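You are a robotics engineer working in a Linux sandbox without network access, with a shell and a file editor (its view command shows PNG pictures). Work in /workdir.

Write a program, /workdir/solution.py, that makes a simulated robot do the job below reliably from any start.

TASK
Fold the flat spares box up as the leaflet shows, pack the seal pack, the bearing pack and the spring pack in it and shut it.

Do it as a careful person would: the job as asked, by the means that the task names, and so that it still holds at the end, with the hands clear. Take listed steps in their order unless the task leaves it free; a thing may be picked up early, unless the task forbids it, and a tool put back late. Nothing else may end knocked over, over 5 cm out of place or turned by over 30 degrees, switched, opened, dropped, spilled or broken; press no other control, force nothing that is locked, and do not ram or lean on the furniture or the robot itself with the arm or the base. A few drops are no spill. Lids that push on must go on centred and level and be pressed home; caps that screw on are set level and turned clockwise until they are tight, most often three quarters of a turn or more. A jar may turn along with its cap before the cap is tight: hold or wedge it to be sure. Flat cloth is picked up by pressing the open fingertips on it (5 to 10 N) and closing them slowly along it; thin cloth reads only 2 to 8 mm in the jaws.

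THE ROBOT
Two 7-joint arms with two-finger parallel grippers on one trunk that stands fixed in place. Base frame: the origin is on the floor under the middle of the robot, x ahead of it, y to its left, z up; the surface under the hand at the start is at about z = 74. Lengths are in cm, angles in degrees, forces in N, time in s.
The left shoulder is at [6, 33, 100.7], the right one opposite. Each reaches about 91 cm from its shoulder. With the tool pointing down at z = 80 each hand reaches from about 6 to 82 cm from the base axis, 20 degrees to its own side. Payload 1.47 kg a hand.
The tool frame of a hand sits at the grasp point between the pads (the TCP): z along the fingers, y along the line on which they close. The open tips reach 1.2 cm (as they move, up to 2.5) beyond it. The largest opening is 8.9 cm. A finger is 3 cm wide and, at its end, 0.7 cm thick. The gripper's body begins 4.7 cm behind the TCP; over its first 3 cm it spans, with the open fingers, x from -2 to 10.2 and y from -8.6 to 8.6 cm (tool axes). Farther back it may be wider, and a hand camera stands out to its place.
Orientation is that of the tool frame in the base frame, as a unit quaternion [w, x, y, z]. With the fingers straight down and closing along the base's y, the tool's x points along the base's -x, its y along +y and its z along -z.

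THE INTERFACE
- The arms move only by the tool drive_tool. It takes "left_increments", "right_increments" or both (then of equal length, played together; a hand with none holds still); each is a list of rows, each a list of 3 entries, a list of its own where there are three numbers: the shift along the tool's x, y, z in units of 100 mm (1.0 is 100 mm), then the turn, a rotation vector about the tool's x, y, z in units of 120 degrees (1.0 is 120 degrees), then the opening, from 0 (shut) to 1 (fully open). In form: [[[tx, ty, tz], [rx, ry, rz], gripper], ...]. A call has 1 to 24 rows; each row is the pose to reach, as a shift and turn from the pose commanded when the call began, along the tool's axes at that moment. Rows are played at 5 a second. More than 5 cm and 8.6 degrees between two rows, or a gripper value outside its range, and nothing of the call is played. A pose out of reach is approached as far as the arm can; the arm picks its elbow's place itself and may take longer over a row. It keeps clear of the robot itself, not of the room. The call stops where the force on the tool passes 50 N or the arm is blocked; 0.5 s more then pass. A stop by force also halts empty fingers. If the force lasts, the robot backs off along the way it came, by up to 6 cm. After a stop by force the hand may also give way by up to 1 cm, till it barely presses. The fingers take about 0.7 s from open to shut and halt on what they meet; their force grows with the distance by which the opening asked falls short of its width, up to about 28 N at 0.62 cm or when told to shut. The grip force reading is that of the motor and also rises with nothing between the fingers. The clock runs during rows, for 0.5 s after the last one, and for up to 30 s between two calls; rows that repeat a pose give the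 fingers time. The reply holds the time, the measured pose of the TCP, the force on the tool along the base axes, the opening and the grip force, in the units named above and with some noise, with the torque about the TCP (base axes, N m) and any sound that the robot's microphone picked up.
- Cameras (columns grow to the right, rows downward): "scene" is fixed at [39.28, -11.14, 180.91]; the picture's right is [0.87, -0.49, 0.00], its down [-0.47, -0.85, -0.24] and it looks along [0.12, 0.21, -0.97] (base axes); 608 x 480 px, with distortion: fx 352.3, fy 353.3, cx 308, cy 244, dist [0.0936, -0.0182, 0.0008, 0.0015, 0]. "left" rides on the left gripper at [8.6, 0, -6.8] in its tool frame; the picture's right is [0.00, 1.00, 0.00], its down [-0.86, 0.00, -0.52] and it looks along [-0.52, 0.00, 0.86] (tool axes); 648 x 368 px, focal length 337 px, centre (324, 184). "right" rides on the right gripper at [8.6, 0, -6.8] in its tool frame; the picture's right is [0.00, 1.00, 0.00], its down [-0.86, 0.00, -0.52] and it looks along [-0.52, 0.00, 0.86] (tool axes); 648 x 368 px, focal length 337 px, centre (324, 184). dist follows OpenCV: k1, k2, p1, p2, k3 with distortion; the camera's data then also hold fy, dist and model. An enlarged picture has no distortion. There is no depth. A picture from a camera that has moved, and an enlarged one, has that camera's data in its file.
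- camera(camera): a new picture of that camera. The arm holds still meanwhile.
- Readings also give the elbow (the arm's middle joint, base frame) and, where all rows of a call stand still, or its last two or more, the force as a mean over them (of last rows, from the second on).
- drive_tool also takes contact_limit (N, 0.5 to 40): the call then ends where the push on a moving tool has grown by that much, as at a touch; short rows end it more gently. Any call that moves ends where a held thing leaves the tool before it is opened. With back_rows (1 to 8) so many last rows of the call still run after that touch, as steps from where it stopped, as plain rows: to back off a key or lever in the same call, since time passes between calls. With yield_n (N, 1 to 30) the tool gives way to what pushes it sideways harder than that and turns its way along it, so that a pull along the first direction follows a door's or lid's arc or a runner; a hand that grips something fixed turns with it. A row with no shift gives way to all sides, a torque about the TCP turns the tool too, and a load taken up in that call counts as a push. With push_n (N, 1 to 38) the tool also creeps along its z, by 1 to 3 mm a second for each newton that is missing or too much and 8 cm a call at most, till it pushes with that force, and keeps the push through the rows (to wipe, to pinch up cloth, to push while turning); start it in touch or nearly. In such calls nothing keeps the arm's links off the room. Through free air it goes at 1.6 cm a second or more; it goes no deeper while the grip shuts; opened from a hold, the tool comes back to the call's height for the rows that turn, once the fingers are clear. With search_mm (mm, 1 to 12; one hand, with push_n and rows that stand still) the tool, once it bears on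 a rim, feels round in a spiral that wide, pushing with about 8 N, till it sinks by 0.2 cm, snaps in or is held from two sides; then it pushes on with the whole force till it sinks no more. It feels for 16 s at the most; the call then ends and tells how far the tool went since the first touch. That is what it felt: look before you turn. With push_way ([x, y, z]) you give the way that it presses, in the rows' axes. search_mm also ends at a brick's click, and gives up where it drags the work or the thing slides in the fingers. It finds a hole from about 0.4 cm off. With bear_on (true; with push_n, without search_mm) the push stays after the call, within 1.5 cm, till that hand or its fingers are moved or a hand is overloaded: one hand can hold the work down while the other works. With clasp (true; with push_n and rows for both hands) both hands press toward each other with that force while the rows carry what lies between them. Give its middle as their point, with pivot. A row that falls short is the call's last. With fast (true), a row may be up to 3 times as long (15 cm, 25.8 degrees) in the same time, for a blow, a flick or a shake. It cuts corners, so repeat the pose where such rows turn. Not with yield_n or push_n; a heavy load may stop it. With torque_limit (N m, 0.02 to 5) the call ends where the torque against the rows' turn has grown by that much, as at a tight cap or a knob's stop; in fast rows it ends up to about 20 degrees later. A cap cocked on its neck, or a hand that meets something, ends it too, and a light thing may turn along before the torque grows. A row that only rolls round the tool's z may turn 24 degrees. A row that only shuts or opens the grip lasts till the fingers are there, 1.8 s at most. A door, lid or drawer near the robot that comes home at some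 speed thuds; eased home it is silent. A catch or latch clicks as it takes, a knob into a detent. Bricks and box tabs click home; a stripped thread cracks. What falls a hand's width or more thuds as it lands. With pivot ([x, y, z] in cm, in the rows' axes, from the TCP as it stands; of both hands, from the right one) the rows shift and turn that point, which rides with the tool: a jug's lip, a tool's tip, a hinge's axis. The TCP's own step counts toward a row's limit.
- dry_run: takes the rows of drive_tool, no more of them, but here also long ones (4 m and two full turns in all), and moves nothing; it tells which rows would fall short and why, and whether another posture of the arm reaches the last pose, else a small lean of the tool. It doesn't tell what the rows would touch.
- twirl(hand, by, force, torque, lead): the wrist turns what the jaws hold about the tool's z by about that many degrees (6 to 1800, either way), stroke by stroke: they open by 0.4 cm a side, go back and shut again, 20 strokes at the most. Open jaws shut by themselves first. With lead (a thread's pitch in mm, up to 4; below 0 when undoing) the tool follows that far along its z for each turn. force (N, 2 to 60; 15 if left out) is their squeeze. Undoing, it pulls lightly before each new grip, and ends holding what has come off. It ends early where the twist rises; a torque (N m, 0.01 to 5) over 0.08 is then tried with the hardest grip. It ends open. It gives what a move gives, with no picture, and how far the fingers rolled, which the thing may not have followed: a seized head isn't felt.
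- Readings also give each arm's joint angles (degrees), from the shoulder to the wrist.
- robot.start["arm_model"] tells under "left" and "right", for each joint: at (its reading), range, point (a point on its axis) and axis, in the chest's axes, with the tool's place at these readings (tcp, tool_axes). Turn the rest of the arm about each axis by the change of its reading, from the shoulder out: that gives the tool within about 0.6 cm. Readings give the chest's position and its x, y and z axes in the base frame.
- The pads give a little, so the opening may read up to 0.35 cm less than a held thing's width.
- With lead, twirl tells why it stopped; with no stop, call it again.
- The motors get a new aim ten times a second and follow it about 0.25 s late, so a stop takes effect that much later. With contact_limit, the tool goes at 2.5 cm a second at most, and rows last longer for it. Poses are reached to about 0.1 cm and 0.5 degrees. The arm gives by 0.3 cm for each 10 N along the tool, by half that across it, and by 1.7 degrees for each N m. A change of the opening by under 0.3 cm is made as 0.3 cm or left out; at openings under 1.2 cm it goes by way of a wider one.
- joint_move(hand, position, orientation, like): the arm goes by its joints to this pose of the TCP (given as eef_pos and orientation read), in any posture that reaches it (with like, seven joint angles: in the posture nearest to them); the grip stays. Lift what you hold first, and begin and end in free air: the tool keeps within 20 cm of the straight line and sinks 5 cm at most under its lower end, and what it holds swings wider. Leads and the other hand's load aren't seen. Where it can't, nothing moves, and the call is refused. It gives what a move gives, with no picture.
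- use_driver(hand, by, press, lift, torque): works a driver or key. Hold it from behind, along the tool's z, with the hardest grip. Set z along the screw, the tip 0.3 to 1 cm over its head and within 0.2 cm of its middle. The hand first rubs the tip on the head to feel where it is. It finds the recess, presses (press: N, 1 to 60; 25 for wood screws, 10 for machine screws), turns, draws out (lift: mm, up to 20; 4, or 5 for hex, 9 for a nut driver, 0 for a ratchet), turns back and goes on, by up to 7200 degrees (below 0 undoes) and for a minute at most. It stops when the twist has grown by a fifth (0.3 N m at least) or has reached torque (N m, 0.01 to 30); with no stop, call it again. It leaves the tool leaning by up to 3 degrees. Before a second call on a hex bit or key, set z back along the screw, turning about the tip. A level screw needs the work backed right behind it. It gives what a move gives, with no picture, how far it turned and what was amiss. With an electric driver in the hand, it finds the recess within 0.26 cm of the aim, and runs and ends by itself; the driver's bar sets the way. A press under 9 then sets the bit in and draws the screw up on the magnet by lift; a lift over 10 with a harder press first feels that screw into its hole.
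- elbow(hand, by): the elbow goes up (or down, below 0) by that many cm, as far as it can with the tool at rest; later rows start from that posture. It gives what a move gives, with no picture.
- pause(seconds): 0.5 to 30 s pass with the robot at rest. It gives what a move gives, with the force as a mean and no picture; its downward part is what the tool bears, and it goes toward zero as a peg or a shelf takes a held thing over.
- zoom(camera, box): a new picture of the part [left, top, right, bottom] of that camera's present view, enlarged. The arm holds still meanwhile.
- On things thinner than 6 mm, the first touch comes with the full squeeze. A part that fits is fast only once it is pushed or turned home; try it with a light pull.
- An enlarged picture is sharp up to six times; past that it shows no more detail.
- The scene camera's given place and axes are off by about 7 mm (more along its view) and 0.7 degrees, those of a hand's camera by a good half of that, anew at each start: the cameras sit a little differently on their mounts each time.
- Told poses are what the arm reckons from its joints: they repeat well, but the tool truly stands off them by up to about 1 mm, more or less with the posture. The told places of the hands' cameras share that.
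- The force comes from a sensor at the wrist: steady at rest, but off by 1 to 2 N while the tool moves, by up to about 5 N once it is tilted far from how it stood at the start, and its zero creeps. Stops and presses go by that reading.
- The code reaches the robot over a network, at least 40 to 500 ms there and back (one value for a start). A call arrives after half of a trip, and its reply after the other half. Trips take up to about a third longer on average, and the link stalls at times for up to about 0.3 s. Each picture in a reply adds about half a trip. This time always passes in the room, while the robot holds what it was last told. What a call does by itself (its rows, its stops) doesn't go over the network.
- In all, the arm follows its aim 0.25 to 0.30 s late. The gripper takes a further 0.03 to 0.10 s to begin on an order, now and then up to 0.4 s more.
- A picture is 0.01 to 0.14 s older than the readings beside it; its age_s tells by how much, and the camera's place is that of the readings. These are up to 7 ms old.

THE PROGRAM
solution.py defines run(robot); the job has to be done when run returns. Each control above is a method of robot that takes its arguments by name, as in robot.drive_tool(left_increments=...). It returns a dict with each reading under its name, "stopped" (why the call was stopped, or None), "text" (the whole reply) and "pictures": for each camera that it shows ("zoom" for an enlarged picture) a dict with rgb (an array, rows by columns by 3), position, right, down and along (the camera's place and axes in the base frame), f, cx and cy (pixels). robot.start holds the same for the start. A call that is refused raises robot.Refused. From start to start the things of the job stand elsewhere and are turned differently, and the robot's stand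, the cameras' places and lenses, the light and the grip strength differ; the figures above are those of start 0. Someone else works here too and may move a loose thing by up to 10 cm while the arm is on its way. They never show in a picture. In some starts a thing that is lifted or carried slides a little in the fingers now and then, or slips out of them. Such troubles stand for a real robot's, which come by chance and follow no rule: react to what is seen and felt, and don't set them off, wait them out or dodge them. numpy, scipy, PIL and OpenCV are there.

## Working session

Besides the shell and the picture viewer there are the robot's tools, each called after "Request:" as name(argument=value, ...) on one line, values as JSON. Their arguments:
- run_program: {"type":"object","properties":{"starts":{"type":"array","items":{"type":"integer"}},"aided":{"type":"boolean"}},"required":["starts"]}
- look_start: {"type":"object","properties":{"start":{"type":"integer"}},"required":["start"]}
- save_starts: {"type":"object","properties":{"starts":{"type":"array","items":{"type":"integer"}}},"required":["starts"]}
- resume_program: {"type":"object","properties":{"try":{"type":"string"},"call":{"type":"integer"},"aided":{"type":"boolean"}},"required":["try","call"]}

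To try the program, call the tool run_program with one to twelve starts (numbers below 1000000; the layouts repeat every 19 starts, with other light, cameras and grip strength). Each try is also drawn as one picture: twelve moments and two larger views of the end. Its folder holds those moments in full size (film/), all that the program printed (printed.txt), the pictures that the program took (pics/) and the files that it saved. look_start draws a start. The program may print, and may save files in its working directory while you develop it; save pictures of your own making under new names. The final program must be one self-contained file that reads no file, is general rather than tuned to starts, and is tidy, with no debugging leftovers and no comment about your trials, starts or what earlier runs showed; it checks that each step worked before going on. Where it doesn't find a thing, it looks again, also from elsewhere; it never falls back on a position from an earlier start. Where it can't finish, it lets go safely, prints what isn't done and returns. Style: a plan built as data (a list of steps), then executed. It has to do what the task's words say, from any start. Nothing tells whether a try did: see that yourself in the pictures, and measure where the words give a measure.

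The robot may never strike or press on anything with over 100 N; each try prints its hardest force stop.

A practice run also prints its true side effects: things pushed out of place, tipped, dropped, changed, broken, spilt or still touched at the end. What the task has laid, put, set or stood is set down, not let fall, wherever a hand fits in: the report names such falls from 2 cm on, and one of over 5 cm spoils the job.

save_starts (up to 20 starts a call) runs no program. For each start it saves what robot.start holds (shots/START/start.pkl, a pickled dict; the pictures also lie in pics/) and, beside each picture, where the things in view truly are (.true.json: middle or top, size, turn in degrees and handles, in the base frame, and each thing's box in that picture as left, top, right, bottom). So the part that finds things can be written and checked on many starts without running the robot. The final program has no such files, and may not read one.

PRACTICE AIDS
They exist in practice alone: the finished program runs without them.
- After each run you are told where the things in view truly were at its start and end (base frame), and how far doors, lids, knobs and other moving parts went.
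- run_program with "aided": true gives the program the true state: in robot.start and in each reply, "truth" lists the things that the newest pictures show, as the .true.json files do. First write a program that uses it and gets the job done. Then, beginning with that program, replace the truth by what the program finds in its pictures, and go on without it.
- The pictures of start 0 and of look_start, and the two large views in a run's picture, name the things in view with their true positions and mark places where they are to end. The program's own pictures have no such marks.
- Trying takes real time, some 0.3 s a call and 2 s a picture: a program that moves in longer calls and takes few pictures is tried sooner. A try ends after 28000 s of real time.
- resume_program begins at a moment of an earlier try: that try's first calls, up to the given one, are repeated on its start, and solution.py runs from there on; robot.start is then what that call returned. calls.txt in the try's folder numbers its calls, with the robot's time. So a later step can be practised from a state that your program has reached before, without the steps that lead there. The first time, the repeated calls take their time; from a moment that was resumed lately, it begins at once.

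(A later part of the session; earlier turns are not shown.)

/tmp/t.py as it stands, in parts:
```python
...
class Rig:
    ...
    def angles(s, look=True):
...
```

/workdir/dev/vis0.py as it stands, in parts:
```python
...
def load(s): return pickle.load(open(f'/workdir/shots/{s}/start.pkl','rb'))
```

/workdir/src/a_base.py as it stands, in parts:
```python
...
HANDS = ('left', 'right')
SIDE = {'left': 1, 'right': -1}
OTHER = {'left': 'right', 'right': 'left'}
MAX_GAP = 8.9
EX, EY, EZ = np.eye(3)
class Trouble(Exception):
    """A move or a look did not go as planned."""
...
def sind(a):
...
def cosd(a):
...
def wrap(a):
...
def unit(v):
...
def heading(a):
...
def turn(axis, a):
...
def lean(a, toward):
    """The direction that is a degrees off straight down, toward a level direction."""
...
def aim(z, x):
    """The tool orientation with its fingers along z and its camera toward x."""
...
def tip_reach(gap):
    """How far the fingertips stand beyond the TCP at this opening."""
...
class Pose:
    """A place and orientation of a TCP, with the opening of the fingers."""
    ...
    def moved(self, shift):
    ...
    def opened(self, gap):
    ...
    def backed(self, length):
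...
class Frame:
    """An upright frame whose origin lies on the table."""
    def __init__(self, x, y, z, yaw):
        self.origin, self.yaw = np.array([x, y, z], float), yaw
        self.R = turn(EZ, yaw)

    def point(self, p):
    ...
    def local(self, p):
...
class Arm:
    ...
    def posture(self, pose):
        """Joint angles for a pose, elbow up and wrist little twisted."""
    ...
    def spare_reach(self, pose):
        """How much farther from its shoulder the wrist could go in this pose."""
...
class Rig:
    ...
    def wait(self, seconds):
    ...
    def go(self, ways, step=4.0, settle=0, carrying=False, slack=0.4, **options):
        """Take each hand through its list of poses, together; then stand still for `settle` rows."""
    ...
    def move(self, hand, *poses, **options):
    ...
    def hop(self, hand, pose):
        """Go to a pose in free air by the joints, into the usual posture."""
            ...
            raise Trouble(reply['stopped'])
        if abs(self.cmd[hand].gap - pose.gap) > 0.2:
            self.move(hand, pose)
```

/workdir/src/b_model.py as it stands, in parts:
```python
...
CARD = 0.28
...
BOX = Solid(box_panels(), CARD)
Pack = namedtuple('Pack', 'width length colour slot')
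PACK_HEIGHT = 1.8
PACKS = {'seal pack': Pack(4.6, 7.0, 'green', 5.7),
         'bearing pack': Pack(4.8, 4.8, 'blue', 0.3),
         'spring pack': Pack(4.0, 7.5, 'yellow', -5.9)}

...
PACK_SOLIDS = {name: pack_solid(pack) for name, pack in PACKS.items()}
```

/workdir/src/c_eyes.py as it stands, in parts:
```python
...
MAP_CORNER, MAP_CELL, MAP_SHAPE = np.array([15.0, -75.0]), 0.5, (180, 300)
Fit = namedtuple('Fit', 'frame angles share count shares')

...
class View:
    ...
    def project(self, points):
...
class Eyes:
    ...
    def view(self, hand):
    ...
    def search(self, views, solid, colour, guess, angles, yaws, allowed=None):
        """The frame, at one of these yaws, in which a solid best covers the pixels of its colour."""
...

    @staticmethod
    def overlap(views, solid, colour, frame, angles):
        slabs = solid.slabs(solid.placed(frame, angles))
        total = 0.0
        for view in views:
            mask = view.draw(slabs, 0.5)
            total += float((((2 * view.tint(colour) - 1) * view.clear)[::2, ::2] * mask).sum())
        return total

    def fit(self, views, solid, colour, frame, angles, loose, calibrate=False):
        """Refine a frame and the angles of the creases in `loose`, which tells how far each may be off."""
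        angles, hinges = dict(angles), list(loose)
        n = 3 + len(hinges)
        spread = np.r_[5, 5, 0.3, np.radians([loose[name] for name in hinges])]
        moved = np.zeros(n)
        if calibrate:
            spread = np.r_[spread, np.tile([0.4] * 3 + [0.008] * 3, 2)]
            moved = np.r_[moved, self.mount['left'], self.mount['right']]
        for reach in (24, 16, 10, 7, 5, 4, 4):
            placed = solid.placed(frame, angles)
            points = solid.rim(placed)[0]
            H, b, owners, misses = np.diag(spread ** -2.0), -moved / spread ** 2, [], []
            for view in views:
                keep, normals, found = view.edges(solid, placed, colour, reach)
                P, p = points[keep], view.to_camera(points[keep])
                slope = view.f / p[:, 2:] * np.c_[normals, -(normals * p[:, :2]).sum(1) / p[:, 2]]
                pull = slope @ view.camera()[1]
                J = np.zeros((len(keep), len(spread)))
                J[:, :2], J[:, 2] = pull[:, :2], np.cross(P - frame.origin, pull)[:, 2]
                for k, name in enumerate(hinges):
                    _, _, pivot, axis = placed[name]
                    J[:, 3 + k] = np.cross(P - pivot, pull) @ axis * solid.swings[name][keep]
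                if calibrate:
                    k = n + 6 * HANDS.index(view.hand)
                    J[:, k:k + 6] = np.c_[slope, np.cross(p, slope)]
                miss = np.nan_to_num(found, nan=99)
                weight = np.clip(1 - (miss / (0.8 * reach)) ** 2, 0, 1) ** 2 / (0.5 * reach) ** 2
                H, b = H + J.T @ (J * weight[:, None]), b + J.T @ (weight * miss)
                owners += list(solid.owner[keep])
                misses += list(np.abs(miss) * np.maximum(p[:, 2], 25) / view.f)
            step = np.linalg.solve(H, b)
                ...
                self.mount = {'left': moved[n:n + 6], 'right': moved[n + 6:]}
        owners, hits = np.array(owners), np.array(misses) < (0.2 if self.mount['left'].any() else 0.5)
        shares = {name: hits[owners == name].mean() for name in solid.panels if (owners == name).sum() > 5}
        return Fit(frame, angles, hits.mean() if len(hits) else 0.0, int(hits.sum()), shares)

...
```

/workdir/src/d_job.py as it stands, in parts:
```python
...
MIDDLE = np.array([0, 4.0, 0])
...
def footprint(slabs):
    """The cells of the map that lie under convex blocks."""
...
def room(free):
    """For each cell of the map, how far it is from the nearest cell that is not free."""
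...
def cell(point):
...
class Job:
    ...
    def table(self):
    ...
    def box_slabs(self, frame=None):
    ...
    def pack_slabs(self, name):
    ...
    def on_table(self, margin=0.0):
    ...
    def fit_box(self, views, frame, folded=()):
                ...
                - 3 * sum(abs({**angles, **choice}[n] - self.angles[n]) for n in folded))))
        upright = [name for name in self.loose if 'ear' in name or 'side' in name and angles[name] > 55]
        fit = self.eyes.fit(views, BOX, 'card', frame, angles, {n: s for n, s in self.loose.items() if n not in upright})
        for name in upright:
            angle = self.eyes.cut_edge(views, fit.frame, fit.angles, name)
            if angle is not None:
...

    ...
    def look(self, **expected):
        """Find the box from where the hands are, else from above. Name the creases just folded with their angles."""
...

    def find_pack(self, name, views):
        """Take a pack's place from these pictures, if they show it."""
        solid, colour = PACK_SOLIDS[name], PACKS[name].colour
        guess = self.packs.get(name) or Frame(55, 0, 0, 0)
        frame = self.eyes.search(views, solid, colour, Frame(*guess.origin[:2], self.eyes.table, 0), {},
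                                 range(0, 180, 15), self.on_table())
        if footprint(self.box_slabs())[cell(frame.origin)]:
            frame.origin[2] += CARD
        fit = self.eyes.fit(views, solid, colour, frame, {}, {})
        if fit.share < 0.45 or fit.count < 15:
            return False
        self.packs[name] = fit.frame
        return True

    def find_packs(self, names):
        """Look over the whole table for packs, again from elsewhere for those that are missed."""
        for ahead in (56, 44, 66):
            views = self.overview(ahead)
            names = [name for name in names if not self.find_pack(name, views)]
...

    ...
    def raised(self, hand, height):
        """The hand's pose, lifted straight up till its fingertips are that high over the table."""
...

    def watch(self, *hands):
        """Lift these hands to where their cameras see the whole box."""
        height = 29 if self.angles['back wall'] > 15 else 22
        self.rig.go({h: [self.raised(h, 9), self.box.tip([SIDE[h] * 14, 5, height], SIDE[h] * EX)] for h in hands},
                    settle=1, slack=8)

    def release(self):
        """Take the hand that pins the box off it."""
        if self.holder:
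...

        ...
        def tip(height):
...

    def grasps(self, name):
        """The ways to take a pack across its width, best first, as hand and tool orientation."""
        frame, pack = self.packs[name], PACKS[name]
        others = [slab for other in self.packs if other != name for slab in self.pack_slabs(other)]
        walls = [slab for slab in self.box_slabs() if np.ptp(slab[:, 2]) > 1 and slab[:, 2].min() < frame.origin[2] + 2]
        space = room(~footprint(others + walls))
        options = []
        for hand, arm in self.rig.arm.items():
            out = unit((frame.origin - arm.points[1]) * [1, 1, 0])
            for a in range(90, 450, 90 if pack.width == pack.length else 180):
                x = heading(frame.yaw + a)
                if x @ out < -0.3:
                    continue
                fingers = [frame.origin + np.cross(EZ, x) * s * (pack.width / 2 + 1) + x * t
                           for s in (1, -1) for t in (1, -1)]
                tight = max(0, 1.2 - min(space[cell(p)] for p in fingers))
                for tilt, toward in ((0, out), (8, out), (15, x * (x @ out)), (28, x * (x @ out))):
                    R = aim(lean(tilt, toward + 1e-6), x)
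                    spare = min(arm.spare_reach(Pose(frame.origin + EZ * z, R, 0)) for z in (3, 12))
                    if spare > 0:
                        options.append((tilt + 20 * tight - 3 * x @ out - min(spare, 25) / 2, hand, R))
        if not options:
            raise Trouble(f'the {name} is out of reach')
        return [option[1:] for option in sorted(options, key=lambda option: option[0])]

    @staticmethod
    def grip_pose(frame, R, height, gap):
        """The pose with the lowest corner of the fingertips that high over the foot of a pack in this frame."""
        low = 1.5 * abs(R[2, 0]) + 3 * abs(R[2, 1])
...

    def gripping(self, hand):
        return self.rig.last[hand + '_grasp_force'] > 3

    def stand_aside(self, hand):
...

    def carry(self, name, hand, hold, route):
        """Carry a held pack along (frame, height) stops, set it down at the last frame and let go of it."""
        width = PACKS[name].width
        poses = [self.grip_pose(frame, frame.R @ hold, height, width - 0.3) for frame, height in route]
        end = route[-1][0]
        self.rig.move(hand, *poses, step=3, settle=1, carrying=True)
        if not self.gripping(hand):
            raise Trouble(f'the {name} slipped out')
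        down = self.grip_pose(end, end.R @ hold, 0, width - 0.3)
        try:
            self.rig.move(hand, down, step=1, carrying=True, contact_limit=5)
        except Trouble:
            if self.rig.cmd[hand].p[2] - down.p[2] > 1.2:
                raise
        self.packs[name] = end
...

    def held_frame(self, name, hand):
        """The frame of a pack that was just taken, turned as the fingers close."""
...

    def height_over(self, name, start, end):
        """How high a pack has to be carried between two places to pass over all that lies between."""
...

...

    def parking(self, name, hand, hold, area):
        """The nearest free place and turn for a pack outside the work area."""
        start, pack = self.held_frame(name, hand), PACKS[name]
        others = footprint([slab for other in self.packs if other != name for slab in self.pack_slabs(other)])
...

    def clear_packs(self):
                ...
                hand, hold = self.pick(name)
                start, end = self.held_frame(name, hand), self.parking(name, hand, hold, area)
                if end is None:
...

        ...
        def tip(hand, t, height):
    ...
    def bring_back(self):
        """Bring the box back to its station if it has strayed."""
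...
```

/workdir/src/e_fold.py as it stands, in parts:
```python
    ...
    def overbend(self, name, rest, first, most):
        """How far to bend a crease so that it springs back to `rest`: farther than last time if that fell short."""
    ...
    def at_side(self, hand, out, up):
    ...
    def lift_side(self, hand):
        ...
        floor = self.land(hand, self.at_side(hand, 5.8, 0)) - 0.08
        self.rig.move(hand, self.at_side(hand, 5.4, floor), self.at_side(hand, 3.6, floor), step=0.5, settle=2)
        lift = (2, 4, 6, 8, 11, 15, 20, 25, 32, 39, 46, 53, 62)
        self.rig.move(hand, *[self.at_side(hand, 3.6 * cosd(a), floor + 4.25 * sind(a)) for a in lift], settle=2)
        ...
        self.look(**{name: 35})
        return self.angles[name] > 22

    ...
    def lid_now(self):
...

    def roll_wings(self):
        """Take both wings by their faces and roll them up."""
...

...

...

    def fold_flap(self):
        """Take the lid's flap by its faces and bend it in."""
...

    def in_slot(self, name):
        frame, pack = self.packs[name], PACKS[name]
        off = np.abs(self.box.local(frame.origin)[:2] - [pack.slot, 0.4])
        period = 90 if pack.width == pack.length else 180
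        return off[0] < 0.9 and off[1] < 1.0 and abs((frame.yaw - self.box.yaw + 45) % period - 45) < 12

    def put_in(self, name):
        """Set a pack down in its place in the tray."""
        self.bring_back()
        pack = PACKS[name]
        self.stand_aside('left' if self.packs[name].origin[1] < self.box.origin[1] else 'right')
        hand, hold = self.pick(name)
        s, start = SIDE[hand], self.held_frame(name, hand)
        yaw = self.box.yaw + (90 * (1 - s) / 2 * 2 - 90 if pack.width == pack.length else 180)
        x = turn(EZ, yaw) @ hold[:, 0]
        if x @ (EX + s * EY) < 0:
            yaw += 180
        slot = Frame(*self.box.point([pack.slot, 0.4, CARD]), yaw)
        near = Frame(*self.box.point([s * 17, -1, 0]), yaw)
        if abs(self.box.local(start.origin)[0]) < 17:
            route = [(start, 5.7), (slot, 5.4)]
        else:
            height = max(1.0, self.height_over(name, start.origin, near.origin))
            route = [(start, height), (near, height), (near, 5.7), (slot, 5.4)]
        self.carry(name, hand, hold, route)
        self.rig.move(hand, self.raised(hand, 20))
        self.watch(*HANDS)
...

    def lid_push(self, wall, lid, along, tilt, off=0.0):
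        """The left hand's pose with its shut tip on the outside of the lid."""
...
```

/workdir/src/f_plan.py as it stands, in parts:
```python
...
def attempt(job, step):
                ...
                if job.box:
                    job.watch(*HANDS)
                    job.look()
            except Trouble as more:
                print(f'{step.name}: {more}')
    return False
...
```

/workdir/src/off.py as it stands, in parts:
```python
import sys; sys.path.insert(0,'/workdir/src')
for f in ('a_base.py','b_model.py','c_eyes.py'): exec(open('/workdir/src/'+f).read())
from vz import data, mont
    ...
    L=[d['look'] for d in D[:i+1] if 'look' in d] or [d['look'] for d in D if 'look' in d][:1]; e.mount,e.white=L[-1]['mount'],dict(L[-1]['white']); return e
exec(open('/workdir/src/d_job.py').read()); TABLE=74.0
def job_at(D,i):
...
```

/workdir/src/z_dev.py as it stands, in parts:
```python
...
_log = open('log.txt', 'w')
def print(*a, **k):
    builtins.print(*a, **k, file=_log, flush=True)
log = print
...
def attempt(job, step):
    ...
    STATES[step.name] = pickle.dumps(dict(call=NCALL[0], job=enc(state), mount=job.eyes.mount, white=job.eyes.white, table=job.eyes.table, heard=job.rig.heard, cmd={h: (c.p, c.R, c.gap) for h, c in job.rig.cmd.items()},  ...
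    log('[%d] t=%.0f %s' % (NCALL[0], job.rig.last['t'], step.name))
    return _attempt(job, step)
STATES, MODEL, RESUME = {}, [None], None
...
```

View /tmp/m.png

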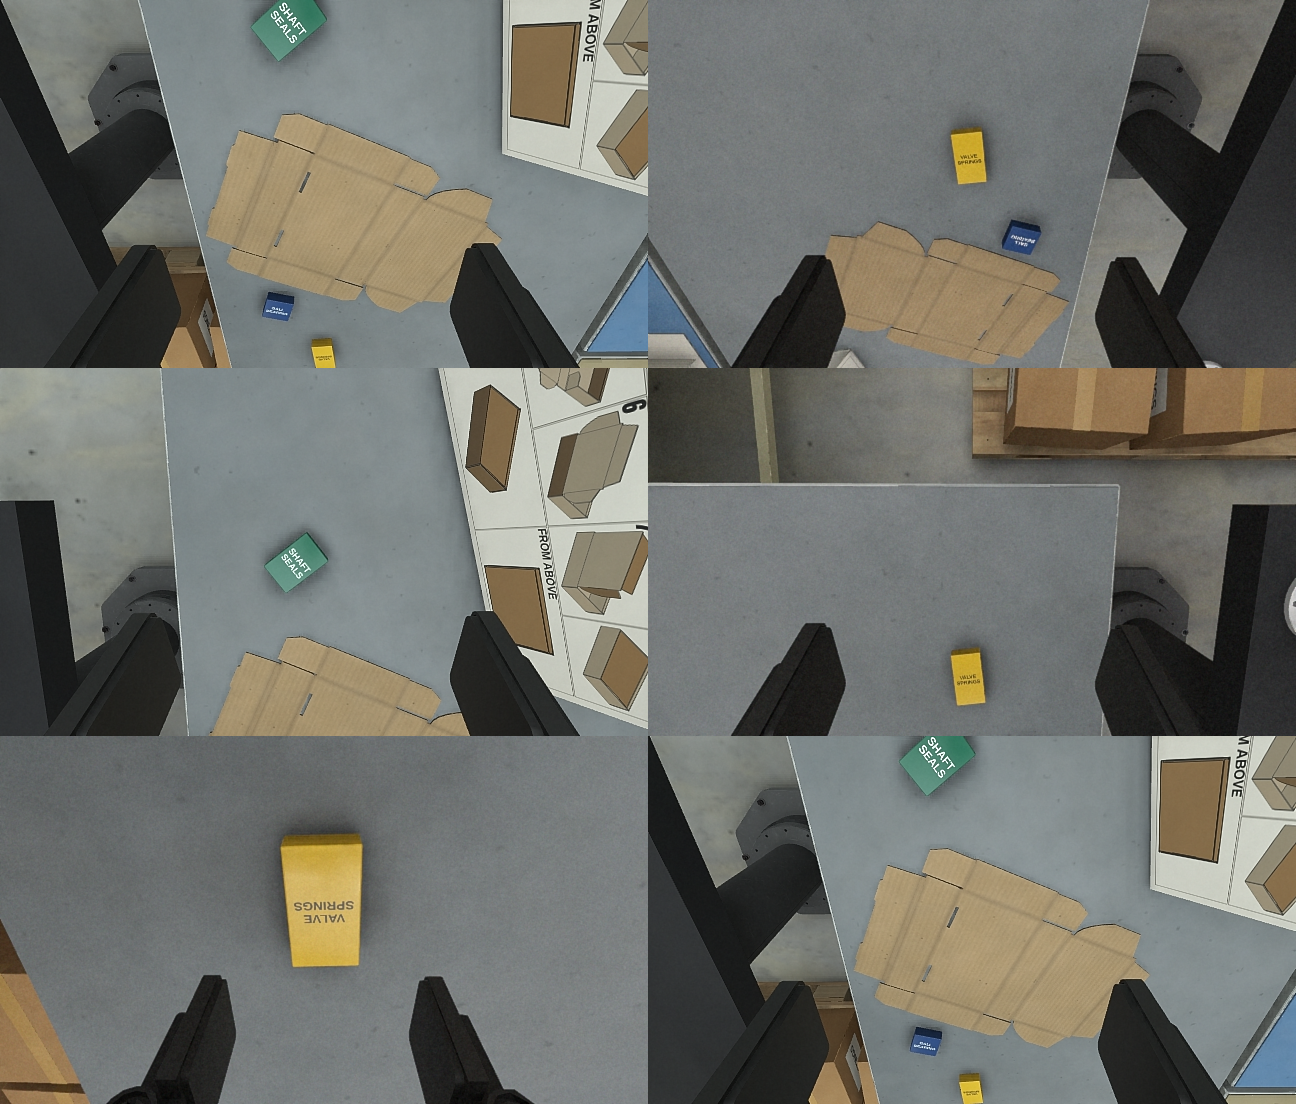

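```bash
cd /workdir/src; for s in 20 21 22 24 26 29 33 34 37; do echo == $s; sed -n '/lift the right side/,/fold the left front ear/p' ../runs/068_start$s/log.txt | grep -v "did not work" | sed -e 's/look //; s/ at / /; s/^ *//' | cut -c1-100 | tr '\n' ' ' | sed -e 's/\[[0-9]*\] t=[0-9]* /\n  /g'; echo; done | grep -v "front ear"
```

```text
== 20

  lift the right side [134] 1.00/205 51.7 -10.4 91 err 0.13 -0.04 -0.1 | [144] 0.99/169 51.9 -10.1 91 err 0.09 -0.05 -0.1 | rs 25(+1) 
  fold the right side up [151] 0.89/164 52.2 -9.5 91 err 0.11 0.00 0.1 | rs 87(+0) rfe -12(+2) rbe -12(+2) 
  lift the left side [158] 0.89/174 52.1 -9.5 91 err 0.18 -0.06 0.0 | [168] 0.88/154 52.2 -9.6 91 err 0.15 -0.09 -0.1 | ls 30(-1) 
  fold the left side up [175] 0.88/157 52.3 -9.7 91 err 0.12 -0.02 -0.3 | ls 87(+1) lfe -13(+0) lbe -13(+2) 
== 21

  lift the right side [102] 0.98/203 51.5 -9.7 91 err 0.02 0.01 0.6 | [112] 0.94/164 51.6 -9.7 90 err -0.06 0.00 0.4 | rs 32(+2) 
  fold the right side up [119] 0.95/162 51.7 -9.6 91 err -0.01 0.00 0.6 | rs 88(+0) rfe -13(+1) rbe -13(+2) 
  lift the left side [126] 0.82/180 51.5 -9.5 91 err 0.01 0.06 0.1 | [136] 0.81/159 51.7 -9.8 91 err 0.01 0.01 0.3 | ls 0(+2) [146] 0.80/161 51.8 -10.0 91 err 0.00 0.01 0.3 | ls 8(+0) [156] 0.81/149 51.8 -10.0 91 err 0.01 0.06 0.1 | ls 32(-1) 
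  fold the left side up [163] 0.79/153 51.9 -9.9 91 err 0.07 -0.03 0.2 | ls 89(+0) lfe -19(+1) lbe -19(+3) 
== 22

  lift the right side [101] 0.99/201 52.4 -10.1 450 err -0.04 -0.07 0.3 | [111] 0.99/172 52.5 -10.1 450 err -0.13 -0.07 0.1 | rs 26(+2) 
  fold the right side up [118] 0.94/175 52.7 -9.9 450 err -0.11 -0.03 0.2 | rs 87(+1) rfe -13(+1) rbe -13(+3) 
  lift the left side [125] 0.82/172 52.5 -9.8 450 err -0.10 -0.04 0.0 | rbe -13(+3) [135] 0.80/144 52.8 -10.2 450 err -0.03 -0.09 0.2 | ls 5(+2) rbe -13(+3) [145] 0.78/136 52.8 -10.2 450 err -0.02 -0.05 0.1 | ls 31(+0) rbe -13(+3) 
  fold the left side up [152] 0.77/140 52.9 -10.2 450 err -0.03 -0.12 -0.0 | ls 89(+1) lfe -20(+1) lbe -20(+3) rbe -13(+3) 
== 24

  lift the right side [56] 0.99/214 51.7 -10.7 90 err -0.09 0.15 -0.1 | [66] 0.99/176 51.8 -10.7 90 err -0.13 0.14 -0.1 | rs 26(+2) 
  fold the right side up [73] 0.95/183 51.9 -10.5 90 err -0.09 0.05 0.0 | rs 87(+1) rfe -13(+0) rbe -13(+2) 
  lift the left side [80] 0.84/170 51.9 -10.4 90 err 0.02 0.12 -0.3 | [90] 0.80/136 52.1 -10.8 91 err 0.04 0.06 -0.1 | ls 22(+0) 
  fold the left side up [92] STOP stopped in row 8 (right hand): the force on the tool passed its limit 50 N (the readings a fold the left side up: stopped in row 8 (right hand): the force on the tool passed its limit 50 N (t [101] 0.90/312 52.4 -12.7 89 err -0.02 0.04 -0.0 | ls 31(-0) [106] 0.80/133 52.5 -12.8 89 err -0.06 0.05 -0.2 | [113] 0.83/153 52.7 -12.9 88 err -0.07 0.04 -0.5 | ls 87(+1) lfe -13(+1) lbe -13(+2) 
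== 26

  lift the right side [140] 0.97/205 50.9 -9.7 1889 err 0.06 -0.12 -0.5 | [150] 0.98/166 51.1 -9.5 1889 err -0.04 -0.09 -0.4 | rs 26(+1) 
  fold the right side up [157] 0.89/159 51.2 -9.5 1889 err 0.03 -0.09 -0.2 | rs 90(+1) rfe -25(-0) rbe -25(+1) 
  lift the left side [164] 0.86/172 51.0 -9.4 1889 err 0.07 -0.04 -0.3 | [174] 0.84/156 51.2 -9.7 1889 err 0.06 -0.05 -0.2 | ls 6(+0) [184] 0.83/145 51.3 -9.8 1889 err 0.03 -0.12 -0.3 | ls 32(-1) 
  fold the left side up [191] 0.81/146 51.5 -9.8 1889 err 0.03 -0.16 -0.3 | ls 89(+1) lfe -19(+1) lbe -19(+1) 
== 29

  lift the right side [128] 0.97/199 51.3 -9.2 90 err 0.12 0.01 0.3 | [138] 0.95/166 51.5 -9.0 90 err 0.04 -0.09 0.4 | rs 27(+2) 
  fold the right side up [145] 0.87/158 51.6 -8.8 90 err 0.08 0.01 0.2 | rs 90(+1) rfe -24(-0) rbe -24(+2) 
  lift the left side [152] 0.85/180 51.4 -8.7 90 err 0.05 -0.04 0.3 | [162] 0.84/162 51.7 -9.2 91 err 0.12 -0.07 0.2 | ls 6(+0) [172] 0.83/157 51.8 -9.2 91 err -0.01 -0.06 0.5 | ls 32(-0) 
  fold the left side up [179] 0.78/156 51.9 -9.2 90 err 0.09 -0.07 0.4 | ls 90(+0) lfe -23(+1) lbe -23(+3) 
== 33

  lift the right side [102] 0.96/192 53.4 -10.4 1170 err -0.02 0.12 -0.0 | [112] 0.98/168 53.5 -10.4 1170 err -0.10 0.09 0.1 | rs 26(+2) 
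  fold the right side up [119] 0.90/168 53.7 -10.1 1170 err -0.08 0.07 0.4 | rs 87(+1) rfe -13(+0) rbe -13(+2) 
  lift the left side [126] 0.84/167 53.5 -10.0 1171 err -0.08 0.07 0.0 | [136] 0.82/149 53.8 -10.3 1171 err -0.04 0.02 0.2 | ls 5(+1) [146] 0.81/140 53.8 -10.3 1171 err -0.03 0.09 0.1 | ls 32(+0) 
  fold the left side up [153] 0.74/133 53.9 -10.4 1171 err 0.03 0.01 -0.0 | ls 89(+1) lfe -20(+0) lbe -20(+2) 
== 34

  lift the right side [120] 0.99/194 51.4 -10.4 90 err -0.01 -0.04 -0.0 | [130] 1.00/171 51.6 -10.3 90 err -0.02 0.01 -0.3 | rs 24(+2) 
  fold the right side up [137] 0.93/165 51.8 -10.0 90 err -0.01 0.01 -0.3 | rs 87(+0) rfe -12(+2) rbe -12(+2) 
  lift the left side [144] 0.83/173 51.6 -10.0 90 err 0.02 0.00 -0.5 | [154] 0.81/143 51.8 -10.3 91 err -0.02 0.01 -0.1 | ls 24(-0) 
  fold the left side up [161] 0.74/143 52.1 -11.0 89 err 0.05 -0.03 -0.4 | ls 86(+0) lfe -12(+1) lbe -12(+3) 
== 37

  lift the right side [92] 0.99/200 51.7 -9.9 89 err -0.11 0.09 -0.3 | [102] 1.00/174 51.8 -9.7 88 err -0.12 0.09 -0.4 | rs 23(+2) 
  fold the right side up [109] 0.87/161 52.1 -9.2 89 err -0.08 0.06 -0.4 | rs 86(+0) rfe -9(+1) rbe -9(+3) 
  lift the left side [116] 0.84/172 52.0 -9.2 89 err -0.12 0.03 -0.1 | [126] 0.79/135 52.2 -9.6 89 err -0.08 0.04 -0.3 | ls 24(-0) 
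  fold the left side up [133] 0.81/146 52.4 -9.7 88 err -0.01 0.01 -0.4 | ls 89(+1) lfe -18(+0) lbe -18(+2) 
```

```bash
cd /workdir/src; for s in 20 26 33 29 34; do echo == $s; sed -n '1,/check the cameras/p' ../runs/068_start$s/log.txt | sed -e 's/look //; s/ at / /; s/^ *//; s/err.*//' | cut -c1-150 | tr '\n' ' ' | sed -e 's/\[[0-9]*\] t=[0-9]* /\n  /g'; echo; done
```

```text
== 20

  find the box and the packs [8] 0.67/378 51.7 -20.8 267  [8] pack bearing pack True [-0.47  1.53] 
  set the packs aside [52] 0.67/386 51.7 -20.8 267  
  turn the flat box lid toward the robot [60] 0.06/26 0.71/328 45.9 -13.3 267  [68] 0.74/374 44.1 -9.0 239  [76] 0.73/378 45.2 -6.9 208  [84] 0.24/108 0.72/321 46.4 -6.1 182  [92] 0.15/78 0.64/328 47.1 -6.2 159  [100] 0.40/212 0.65/347 48.4 -7.1 132  [108] 0.74/338 50.1 -8.8 103  [116] 0.76/327 51.0 -10.0 91  
  check the cameras on the flat box 
== 26

  find the box and the packs [8] 0.99/630 47.6 8.5 328  
  set the packs aside [35] 0.99/608 47.6 8.5 328  
  turn the flat box lid toward the robot [43] 0.30/152 0.96/427 46.9 -7.7 330  [51] 0.91/461 46.1 -12.6 331  [59] 0.14/66 0.92/457 44.7 -14.5 712  [67] 0.12/62 0.89/435 43.8 -15.1 1089  [71] STOP stopped in row 3 (right hand): the force on the tool passed its limit 50 N (the readings are from after the stop); the commande turn the flat box lid toward the robot: stopped in row 3 (right hand): the force on the tool passed its limit 50 N (the readings are from after the st [81] 0.95/387 43.1 -14.3 1090  [90] 0.99/522 48.2 -14.6 1090  [98] 0.18/97 0.97/517 47.9 -14.2 1470  [106] 0.14/71 0.92/468 47.8 -13.5 1853  [114] 0.89/395 49.7 -11.4 1883  [122] 0.88/374 50.9 -10.4 1889  
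  check the cameras on the flat box 
== 33

  find the box and the packs [8] 0.63/387 63.2 0.9 349  
  set the packs aside [36] 0.62/387 63.2 0.9 349  
  turn the flat box lid toward the robot [44] 0.51/234 0.51/230 56.2 -12.6 348  [52] 0.16/82 0.49/241 56.1 -13.5 732  [60] 0.15/81 0.57/303 56.2 -13.2 1117  [68] 0.68/319 57.8 -12.1 1148  [76] 0.65/282 59.8 -10.5 1168  [84] 0.67/296 52.5 -10.1 1170  
  check the cameras on the flat box 
== 29

  find the box and the packs [8] 0.89/483 55.2 12.4 241  
  set the packs aside [17] STOP stopped in row 1 (left hand): the force on the tool changed by as much as was asked; the commanded pose now lies on the row's line [38] 0.90/491 55.2 12.4 241  
  turn the flat box lid toward the robot [46] 0.06/29 0.80/312 49.6 -0.4 244  [54] 0.83/395 45.8 -7.0 246  [62] 0.87/471 47.2 -7.0 219  [70] 0.87/457 46.9 -6.0 194  [78] 0.20/104 0.87/444 46.5 -5.4 176  [86] 0.20/107 0.86/448 48.7 -5.9 152  [94] 0.18/87 0.83/434 49.3 -6.9 127  [102] 0.80/352 50.6 -8.8 97  [110] 0.80/328 51.4 -9.7 90  
  check the cameras on the flat box 
== 34

  find the box and the packs [8] 0.83/512 59.9 -4.6 217  
  set the packs aside [18] STOP stopped in row 1 (right hand): the force on the tool changed by as much as was asked; the commanded pose now lies on the row's lin [38] 0.84/515 59.9 -4.5 217  
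  turn the flat box lid toward the robot [46] 0.04/22 0.81/428 51.0 -6.7 214  [54] 0.82/429 45.9 -6.6 214  [62] 0.17/81 0.72/369 45.1 -5.6 191  [70] 0.16/82 0.67/335 45.9 -5.3 168  [78] 0.16/84 0.75/403 46.5 -5.6 146  [86] 0.20/97 0.71/339 49.1 -7.0 117  [94] 0.71/311 50.0 -9.3 92  [102] 0.71/303 51.3 -9.9 90  
  check the cameras on the flat box 
```

```bash
cd /workdir/src; cat > t1.py <<'E'
from off import *
ims=[]
for r,calls in (('068_start26',(50,51,66,67,80,81)),('068_start33',(43,44))):
  D=data(r); S=pickle.load(open(f'/workdir/runs/{r}/states.pkl','rb')); st=pickle.loads(S['turn the flat box lid toward the robot']); print(st['job']['sides'],st['job']['station'])
  for i,d in enumerate(D):
    if d['call'] in calls:
        j=job_at(D,i); v=mkview(d,j.eyes); T=tr([d]); b=T['flat spares box']; j.box=Frame(*b['centre'][:2],74,b['yaw'])
        im=d['pic']['rgb'].copy(); middle=j.box.point(MIDDLE); spin=50
        flat=footprint(j.box_slabs()); inland=room(ndimage.binary_closing(flat))>1.8
        for hand,s in SIDE.items():
            way = heading(90 * s - spin / 2)
            spots = [way * r - j.box.R[:, 1] * back for back in (4, 2, 0) for r in np.arange(5, 17, 0.5)]
            spots = [spot for spot in spots if inland[cell(middle + spot)]]
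            for t in np.linspace(0,1,6): cv2.circle(im,tuple(np.int32(v.project(middle+turn(EZ,spin*t)@spots[-1])).tolist()),4 if t==0 else 2,(255,0,0),-1)
        ims.append(im)
mont(ims,2,0.9)
E
sed -i '1a import pickle' t1.py; ./py t1.py
```

```text
[np.float64(31.5), np.float64(-54.3), np.float64(62.300000000000004)] ('F', np.float64(51.5), np.float64(-10.0), np.float64(74.0), 90)
[np.float64(45.7), np.float64(-62.7), np.float64(55.7)] ('F', np.float64(52.7), np.float64(-10.0), np.float64(74.0), 90)
```

View /tmp/m.png

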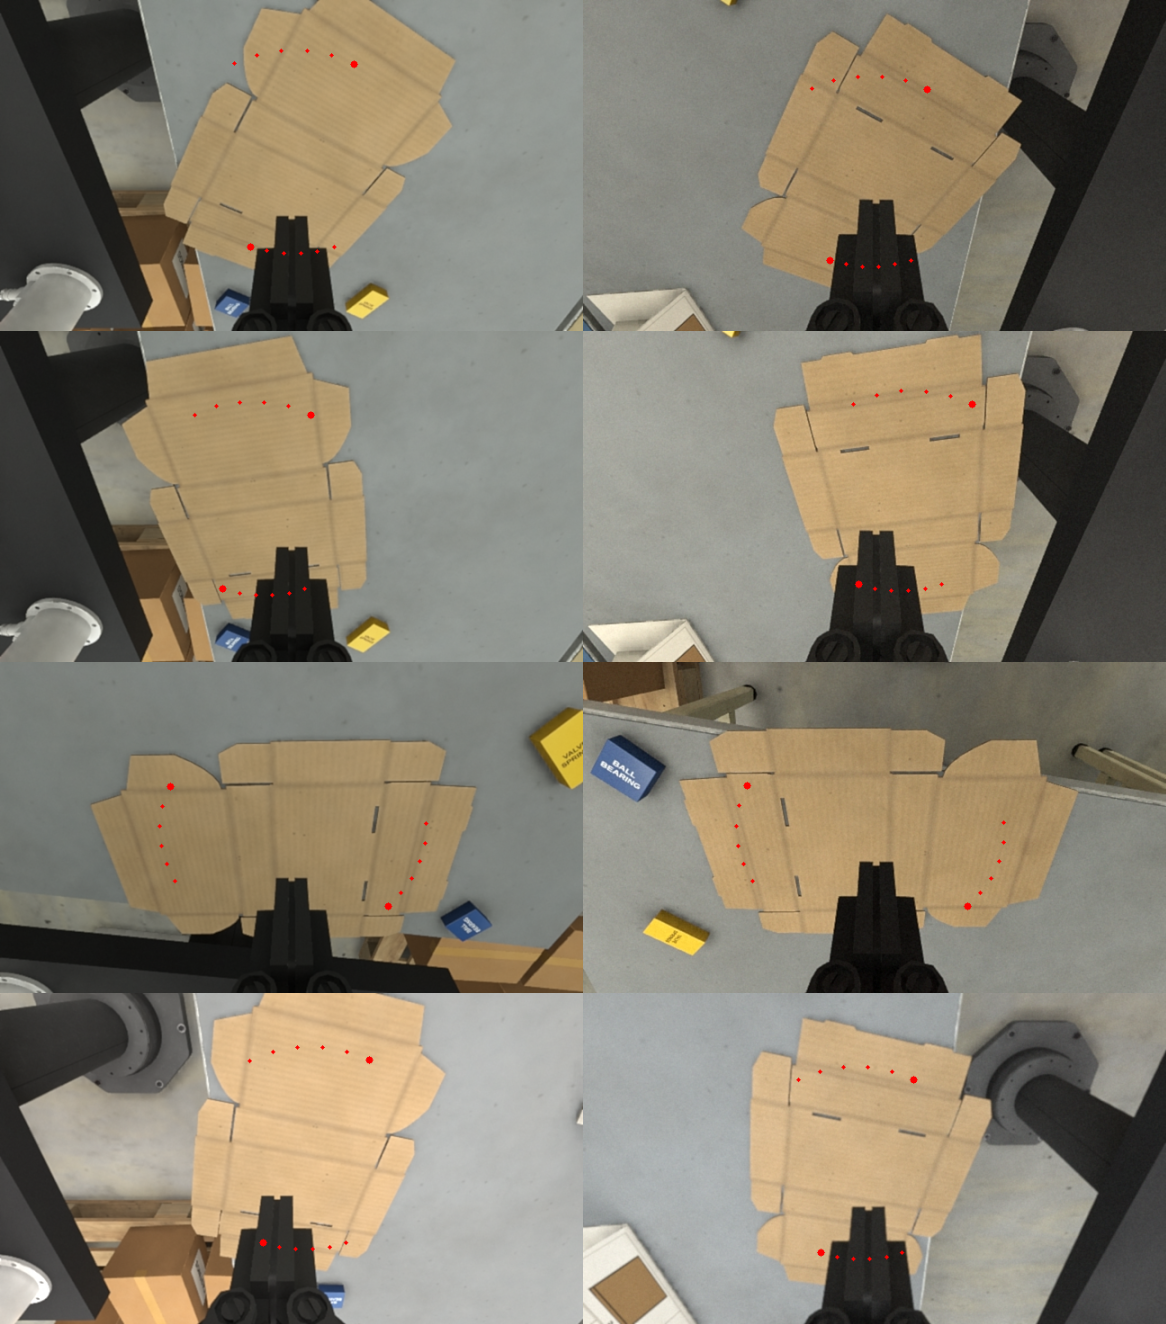

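```bash
cd /workdir/src; cp -r /workdir/src /workdir/src_068; python3 - <<'E'
from sub import *
sub('a_base.py',"self.origin, self.yaw = np.array([x, y, z], float), yaw","self.origin, self.yaw = np.array([x, y, z], float), wrap(yaw)")
sub('a_base.py','''        if abs(self.cmd[hand].gap - pose.gap) > 0.2:
            self.move(hand, pose)
''','''        if abs(self.cmd[hand].gap - pose.gap) > 0.2:
            self.move(hand, pose)

    def unwind(self, hand):
        """Bring an arm whose elbow has wandered back into the usual posture; the hand has to be in free air."""
        pose = self.cmd[hand]
        if np.abs(self.arm[hand].posture(pose) - self.last[hand + '_joint angles']).max() > 45:
            self.hop(hand, pose)
''')
# eyes
sub('c_eyes.py',"def fit(self, views, solid, colour, frame, angles, loose, calibrate=False):","def fit(self, views, solid, colour, frame, angles, loose, calibrate=False):")
sub('c_eyes.py',"""        owners, hits = np.array(owners), np.array(misses) < (0.2 if self.mount['left'].any() else 0.5)
        shares = {name: hits[owners == name].mean() for name in solid.panels if (owners == name).sum() > 5}
        return Fit(frame, angles, hits.mean() if len(hits) else 0.0, int(hits.sum()), shares)""",
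"""        hits = np.array(misses) < (0.2 if solid is BOX and self.mount['left'].any() else 0.5)
        return Fit(frame, angles, hits.mean() if len(hits) else 0.0, int(hits.sum()))""")
sub('c_eyes.py',"H, b, owners, misses = np.diag(spread ** -2.0), -moved / spread ** 2, [], []","H, b, misses = np.diag(spread ** -2.0), -moved / spread ** 2, []")
sub('c_eyes.py',"                owners += list(solid.owner[keep])\n","")
sub('c_eyes.py',"'frame angles share count shares'","'frame angles share count'")
# job
sub('d_job.py',"""        upright = [name for name in self.loose if 'ear' in name or 'side' in name and angles[name] > 55]
        fit = self.eyes.fit(views, BOX, 'card', frame, angles, {n: s for n, s in self.loose.items() if n not in upright})
        for name in upright:""","""        upright = [name for name in self.loose if 'ear' in name or 'side' in name and angles[name] > 55
                   or 'wing' in name and self.angles[name] > 70]
        fit = self.eyes.fit(views, BOX, 'card', frame, angles, {n: s for n, s in self.loose.items() if n not in upright})
        for name in upright:""")
between('d_job.py',"    def find_pack(self","    def find_packs",'''    def find_pack(self, name, views):
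        """Take a pack's place from these pictures, if they show it."""
        solid, colour = PACK_SOLIDS[name], PACKS[name].colour
        frame = Frame(*self.packs.get(name, self.box).origin[:2], self.eyes.table, 0)
        for _ in range(2):
            guess = frame
            frame = self.eyes.search(views, solid, colour, guess, {}, range(0, 180, 15), self.on_table())
            if np.linalg.norm(frame.origin - guess.origin) < 2:
                break
        if footprint(self.box_slabs())[cell(frame.origin)]:
            frame.origin[2] += CARD
        fit = self.eyes.fit(views, solid, colour, frame, {}, {})
        if fit.share < 0.5 or fit.count < 15:
            return False
        self.packs[name] = fit.frame
        return True

''')
between('d_job.py',"    def watch(self","    def release",'''    def watch(self, *hands):
        """Lift these hands to where their cameras see the whole box."""
        x, y, _ = self.box.point([0, 5, 0])
        height = 29 if self.angles['back wall'] > 15 else 22
        self.rig.go({h: [self.raised(h, 9), self.table.tip([x, y + SIDE[h] * 14, height], SIDE[h] * EY)]
                     for h in hands}, settle=1, slack=8)

''')
between('d_job.py',"    def grasps(self","    @staticmethod",'''    def grasps(self, name):
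        """The ways to take a pack by two opposite faces, best first, as hand and orientation in the pack's frame."""
        frame, pack = self.packs[name], PACKS[name]
        others = [slab for other in self.packs if other != name for slab in self.pack_slabs(other)]
        walls = [slab for slab in self.box_slabs() if np.ptp(slab[:, 2]) > 1 and slab[:, 2].min() < frame.origin[2] + 2]
        low = room(~footprint(others + walls))
        high = room(~footprint([slab for slab in self.box_slabs() if slab[:, 2].max() > self.eyes.table + 6]))
        options = []
        for (hand, arm), a in itertools.product(self.rig.arm.items(), range(0, 360, 90)):
            out = unit((frame.origin - arm.points[1]) * [1, 1, 0])
            x, y = heading(frame.yaw + a), heading(frame.yaw + a + 90)
            if x @ out < -0.3:
                continue
            span = pack.width if a % 180 else pack.length
            fingers = [frame.origin + y * s * (span / 2 + 1) + x * t for s in (1, -1) for t in (1, -1)]
            body = [frame.origin + part for part in (x * 6, x * 11, y * 7, -y * 7)]
            cost = (8 * (span - pack.width) - 3 * x @ out + 60 * max(0, 0.9 - min(low[cell(p)] for p in fingers))
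                    + 20 * max(0, 2.5 - min(high[cell(p)] for p in body)))
            for tilt, toward in ((0, out), (8, out), (15, x * (x @ out)), (28, x * (x @ out))):
                R = aim(lean(tilt, toward + 1e-6), x)
                spare = min(arm.spare_reach(Pose(frame.origin + EZ * z, R, 0)) for z in (3, 12))
                if spare > 0:
                    options.append((cost + tilt - min(spare, 25) / 2, hand, frame.R.T @ R))
        if not options:
            raise Trouble(f'the {name} is out of reach')
        return [option[1:] for option in sorted(options, key=lambda option: option[0])]

''')
between('d_job.py',"    @staticmethod\n    def grip_pose","    def gripping",'''    @staticmethod
    def grip_pose(name, frame, hold, height, play):
        """The pose astride a pack in this frame, `height` over where it is gripped, the jaws wider by `play`."""
        R, pack = frame.R @ hold, PACKS[name]
        span = pack.width if abs(hold[0, 1]) > 0.7 else pack.length
        low = 1.5 * abs(R[2, 0]) + 3 * abs(R[2, 1])
        return Pose(frame.origin + EZ * (0.35 + low + height) - R[:, 2] * tip_reach(span), R, min(span + play, MAX_GAP))

    def pick(self, name):
        """Shut a hand on a pack. Gives the hand and its orientation in the frame of the pack."""
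        for _ in range(4):
            aimed, (hand, hold) = self.packs[name], self.grasps(name)[0]
            inside = footprint(self.box_slabs())[cell(aimed.origin)]
            play = 0.9 if inside else 2.6
            self.stand_aside(OTHER[hand])
            self.rig.move(hand, self.raised(hand, 22), *[self.grip_pose(name, aimed, hold, z, play) for z in (20, 8)],
                          settle=2)
            if not self.find_pack(name, [self.eyes.view(hand)]):
                self.find_packs([name])
                continue
            frame, period = self.packs[name], PACKS[name].period
            spin = (frame.yaw - aimed.yaw + period / 2) % period - period / 2
            if np.linalg.norm(frame.origin - aimed.origin) < 1.5 and abs(spin) < 15:
                break
        else:
            raise Trouble(f'the {name} does not stay in one place')
        frame = self.packs[name] = Frame(*frame.origin, aimed.yaw + spin)
        down, shut = (self.grip_pose(name, frame, hold, 0, p) for p in (play, -0.3))
        self.rig.move(hand, down.moved(EZ * (5.5 if inside else 2.5)), settle=1)
        self.lower(hand, down, 0.6)
        self.rig.move(hand, self.rig.cmd[hand].opened(shut.gap), settle=3)
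        if not -0.15 < self.rig.gap(hand) - shut.gap < 0.7 or not self.gripping(hand):
            raise Trouble(f'the fingers missed the {name}')
        return hand, hold

    def lower(self, hand, pose, short, **options):
        """Go down to a pose, or to a touch that comes no more than `short` above it."""
        try:
            self.rig.move(hand, pose, step=1, contact_limit=5, **options)
        except Trouble:
            if self.rig.cmd[hand].p[2] - pose.p[2] > short:
                raise

''')
between('d_job.py',"    def carry(self","    def height_over",'''    def carry(self, name, hand, hold, route):
        """Carry a held pack along (frame, height) stops, set it down at the last frame and let go of it."""
        end = route[-1][0]
        self.rig.move(hand, *[self.grip_pose(name, frame, hold, height, -0.3) for frame, height in route], step=3,
                      settle=1, carrying=True)
        if not self.gripping(hand):
            raise Trouble(f'the {name} slipped out')
        self.packs[name] = end
        self.lower(hand, self.grip_pose(name, end, hold, 0, -0.3), 1.5, carrying=True)
        above = self.grip_pose(name, end, hold, 8, 0.8)
        self.rig.move(hand, self.rig.cmd[hand].opened(above.gap), settle=2)
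        self.rig.move(hand, above, settle=2)

''')
sub('d_job.py',"start, pack = self.held_frame(name, hand), PACKS[name]","start, pack = self.packs[name], PACKS[name]")
sub('d_job.py',"def parking(self, name, hand, hold, area):","def parking(self, name, hand, area):")
sub('d_job.py',"start, end = self.held_frame(name, hand), self.parking(name, hand, hold, area)","start, end = self.packs[name], self.parking(name, hand, area)")
sub('b_model.py',"""Pack = namedtuple('Pack', 'width length colour slot')""","""Pack = namedtuple('Pack', 'width length period colour slot')""")
sub('b_model.py',"Pack(4.6, 7.0, 'green', 5.7)","Pack(4.6, 7.0, 180, 'green', (5.7, 0.3))")
sub('b_model.py',"Pack(4.8, 4.8, 'blue', 0.3)","Pack(4.8, 4.8, 90, 'blue', (0.3, 0.3))")
sub('b_model.py',"Pack(4.0, 7.5, 'yellow', -5.9)","Pack(4.0, 7.5, 180, 'yellow', (-6.0, 0.3))")
# side lift
sub('e_fold.py','''        self.rig.move(hand, self.at_side(hand, 5.4, floor), self.at_side(hand, 3.6, floor), step=0.5, settle=2)
        lift = (2, 4,''','''        self.rig.move(hand, self.at_side(hand, 5.4, floor))
        for _ in range(2):
            pinned = self.rig.tip(OTHER[hand])
            self.rig.move(hand, self.at_side(hand, 3.6, floor), step=0.5, settle=3)
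            given = (self.rig.tip(OTHER[hand]) - pinned) * [1, 1, 0]
            self.box = Frame(*(self.box.origin + given), self.box.yaw)
        lift = (0, 2, 4,''')
sub('e_fold.py',"return self.angles[name] > 22","return self.angles[name] > 26")
# wings
between('e_fold.py',"    def roll_wings","    def fold_flap",'''    def wing_grip(self, hand, a, gap=0.0, back=0.0):
        """The pose astride a wing that stands at this angle."""
        crease, u, inward = self.lid_now()
        wing = SIDE[hand] * EX * cosd(a) + inward * sind(a)
        point = crease + SIDE[hand] * EX * 9.7 + u * 7.8 + wing * 2.3
        return self.box.tip(point, wing, -u * cosd(15) - wing * sind(15)).opened(gap).backed(back)

    def take_wings(self, *hands):
        """Shut these hands on the faces of their wings."""
        self.bring_back()
        now = {h: self.angles[f'{h} wing'] for h in hands}
        self.rig.go({h: [self.beside_lid(h), self.wing_grip(h, a, 5, 7), self.wing_grip(h, a, 5)]
                     for h, a in now.items()})
        self.rig.go({h: [self.wing_grip(h, a)] for h, a in now.items()}, settle=3)
        if min(map(self.rig.gap, hands)) < 0.08:
            raise Trouble('the fingers missed a wing')

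    def leave_wings(self, *hands):
        self.rig.go({h: [self.rig.cmd[h].opened(2)] for h in hands}, settle=2)
        self.rig.go({h: [self.rig.cmd[h].backed(10)] for h in hands})
        self.watch(*HANDS)

    def roll_wings(self):
        """Take both wings by their faces and roll them up."""
        self.take_wings(*HANDS)
        self.rig.go({h: [self.wing_grip(h, a) for a in np.linspace(self.angles[f'{h} wing'], 88, 12)[1:]]
                     for h in HANDS}, settle=8)
        self.rig.go({h: [self.wing_grip(h, a) for a in (80, 72, 64, 56, 48)] for h in HANDS})
        self.leave_wings(*HANDS)
        self.look(left_wing=46, right_wing=46)
        return all(self.angles[f'{h} wing'] > 33 for h in HANDS)

    def pinch_wing(self, hand):
        """Squeeze a wing nearly flat against the lid, so that it springs back to a right angle.

        The other hand holds the lid by the other wing meanwhile.
        """
        name, out = f'{hand} wing', SIDE[hand] * EX
        self.take_wings(OTHER[hand])
        crease, u, inward = self.lid_now()

        def pinch(a, clear=0.0, wide=0.0):
            z, x = -u * cosd(35) - out * sind(35), out * cosd(35) - u * sind(35)
            depth = 3 * sind(a) - 0.14 * cosd(a) + wide
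            gap = depth + 0.14 + clear
            point = crease + u * 8 + out * (9.7 + 3 * cosd(a) + 0.14 * sind(a)) + inward * (depth - gap / 2)
            return self.box.tip(point + x * 1.5, x, z, gap)

        over = self.overbend(name, 95, 159, 168)
        start = pinch(25, 1, 0.6).moved(self.box.R @ out)
        self.rig.move(hand, self.beside_lid(hand), start.backed(4), start)
        self.rig.move(hand, *[pinch(a, np.interp(a, [90, 110], [0.4, 0])) for a in (*range(45, 146, 10), over)],
                      settle=3)
        self.rig.wait(10)
        self.rig.move(hand, *[pinch(a, 0.6 * (a < 100)) for a in (140, 125, 110, 95, 80, 65)], start,
                      start.backed(6), self.beside_lid(hand))
        self.leave_wings(OTHER[hand])
        self.look(**{name: 95})
        return self.angles[name] > 88

''')
between('e_fold.py',"    def in_slot","    def lid_push",'''    def in_slot(self, name):
        frame, pack = self.packs[name], PACKS[name]
        off = np.abs(self.box.local(frame.origin)[:2] - pack.slot)
        return off[0] < 0.9 and off[1] < 1.2 and abs((frame.yaw - self.box.yaw + 45) % pack.period - 45) < 12

    def put_in(self, name):
        """Set a pack down in its place in the tray; a square one with the fingers before and behind it."""
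        self.bring_back()
        hand, hold = self.pick(name)
        s, start, pack = SIDE[hand], self.packs[name], PACKS[name]
        yaw = self.box.yaw + max(range(0, 360, pack.period),
                                 key=lambda a: turn(EZ, a) @ hold[:, 0] @ [2 * s, -1, 0])
        slot, near = Frame(*self.box.point([*pack.slot, CARD]), yaw), Frame(*self.box.point([s * 17, -1, 0]), yaw)
        if np.abs(self.box.local(start.origin)[:2]).max() < 17:
            route = [(start, 6.5), (slot, 6.2)]
        else:
            height = self.height_over(name, start.origin, near.origin)
            route = [(start, height), (near, height), (near, 6.5), (slot, 6.2)]
        self.carry(name, hand, hold, route)
        seen = self.find_pack(name, [self.eyes.view(hand)])
        self.rig.move(hand, self.raised(hand, 20))
        self.watch(*HANDS)
        self.look()
        return seen and self.in_slot(name)

''')
sub('f_plan.py','''                    job.watch(*HANDS)
                    job.look()''','''                    job.watch(*HANDS)
                    for hand in HANDS:
                        job.rig.unwind(hand)
                    job.look()''')
sub('z_dev.py',"log('[%d] t=%.0f %s' % (NCALL[0], job.rig.last['t'], step.name))","log('[%d] t=%.0f %s' % (NCALL[0], job.rig.last['t'], step.name))\n    if 'left_joint angles' in job.rig.last: print('J', step.name, *[(np.round(job.rig.last[h + '_joint angles']), np.round(job.rig.arm[h].posture(job.rig.cmd[h]))) for h in HANDS], file2=1)")
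sub('z_dev.py',"def print(*a, **k):\n    builtins.print(*a, **k, file=_log, flush=True)","_log2 = open('log2.txt', 'w')\ndef print(*a, file2=0, **k):\n    builtins.print(*a, **k, file=_log2 if file2 else _log, flush=True)")
E
sed -i 's/Fit(fr,{},0,0,0)/Fit(fr,{},0,0)/' t1.py; grep -n "held_frame\|shares\|\.slot" *.py | grep -v "^t\|^x"; grep -n "def in_the_way" -A4 d_job.py; grep -n "def room" -A4 d_job.py
```

```text
e_fold.py:349:        off = np.abs(self.box.local(frame.origin)[:2] - pack.slot)
e_fold.py:359:        slot, near = Frame(*self.box.point([*pack.slot, CARD]), yaw), Frame(*self.box.point([s * 17, -1, 0]), yaw)
364:    def in_the_way(self, name, area):
365-        upright = abs(self.grasps(name)[0][1][2, 2]) > 0.999
366-        return room(~area)[footprint(self.pack_slabs(name))].min() < 1.5 or not upright
367-
368-    def parking(self, name, hand, area):
18:def room(free):
19-    """For each cell of the map, how far it is from the nearest cell that is not free."""
20-    return ndimage.distance_transform_edt(free) * MAP_CELL
21-
22-
```

```bash
cd /workdir/src; ./mk
```

```text
(no output)
```

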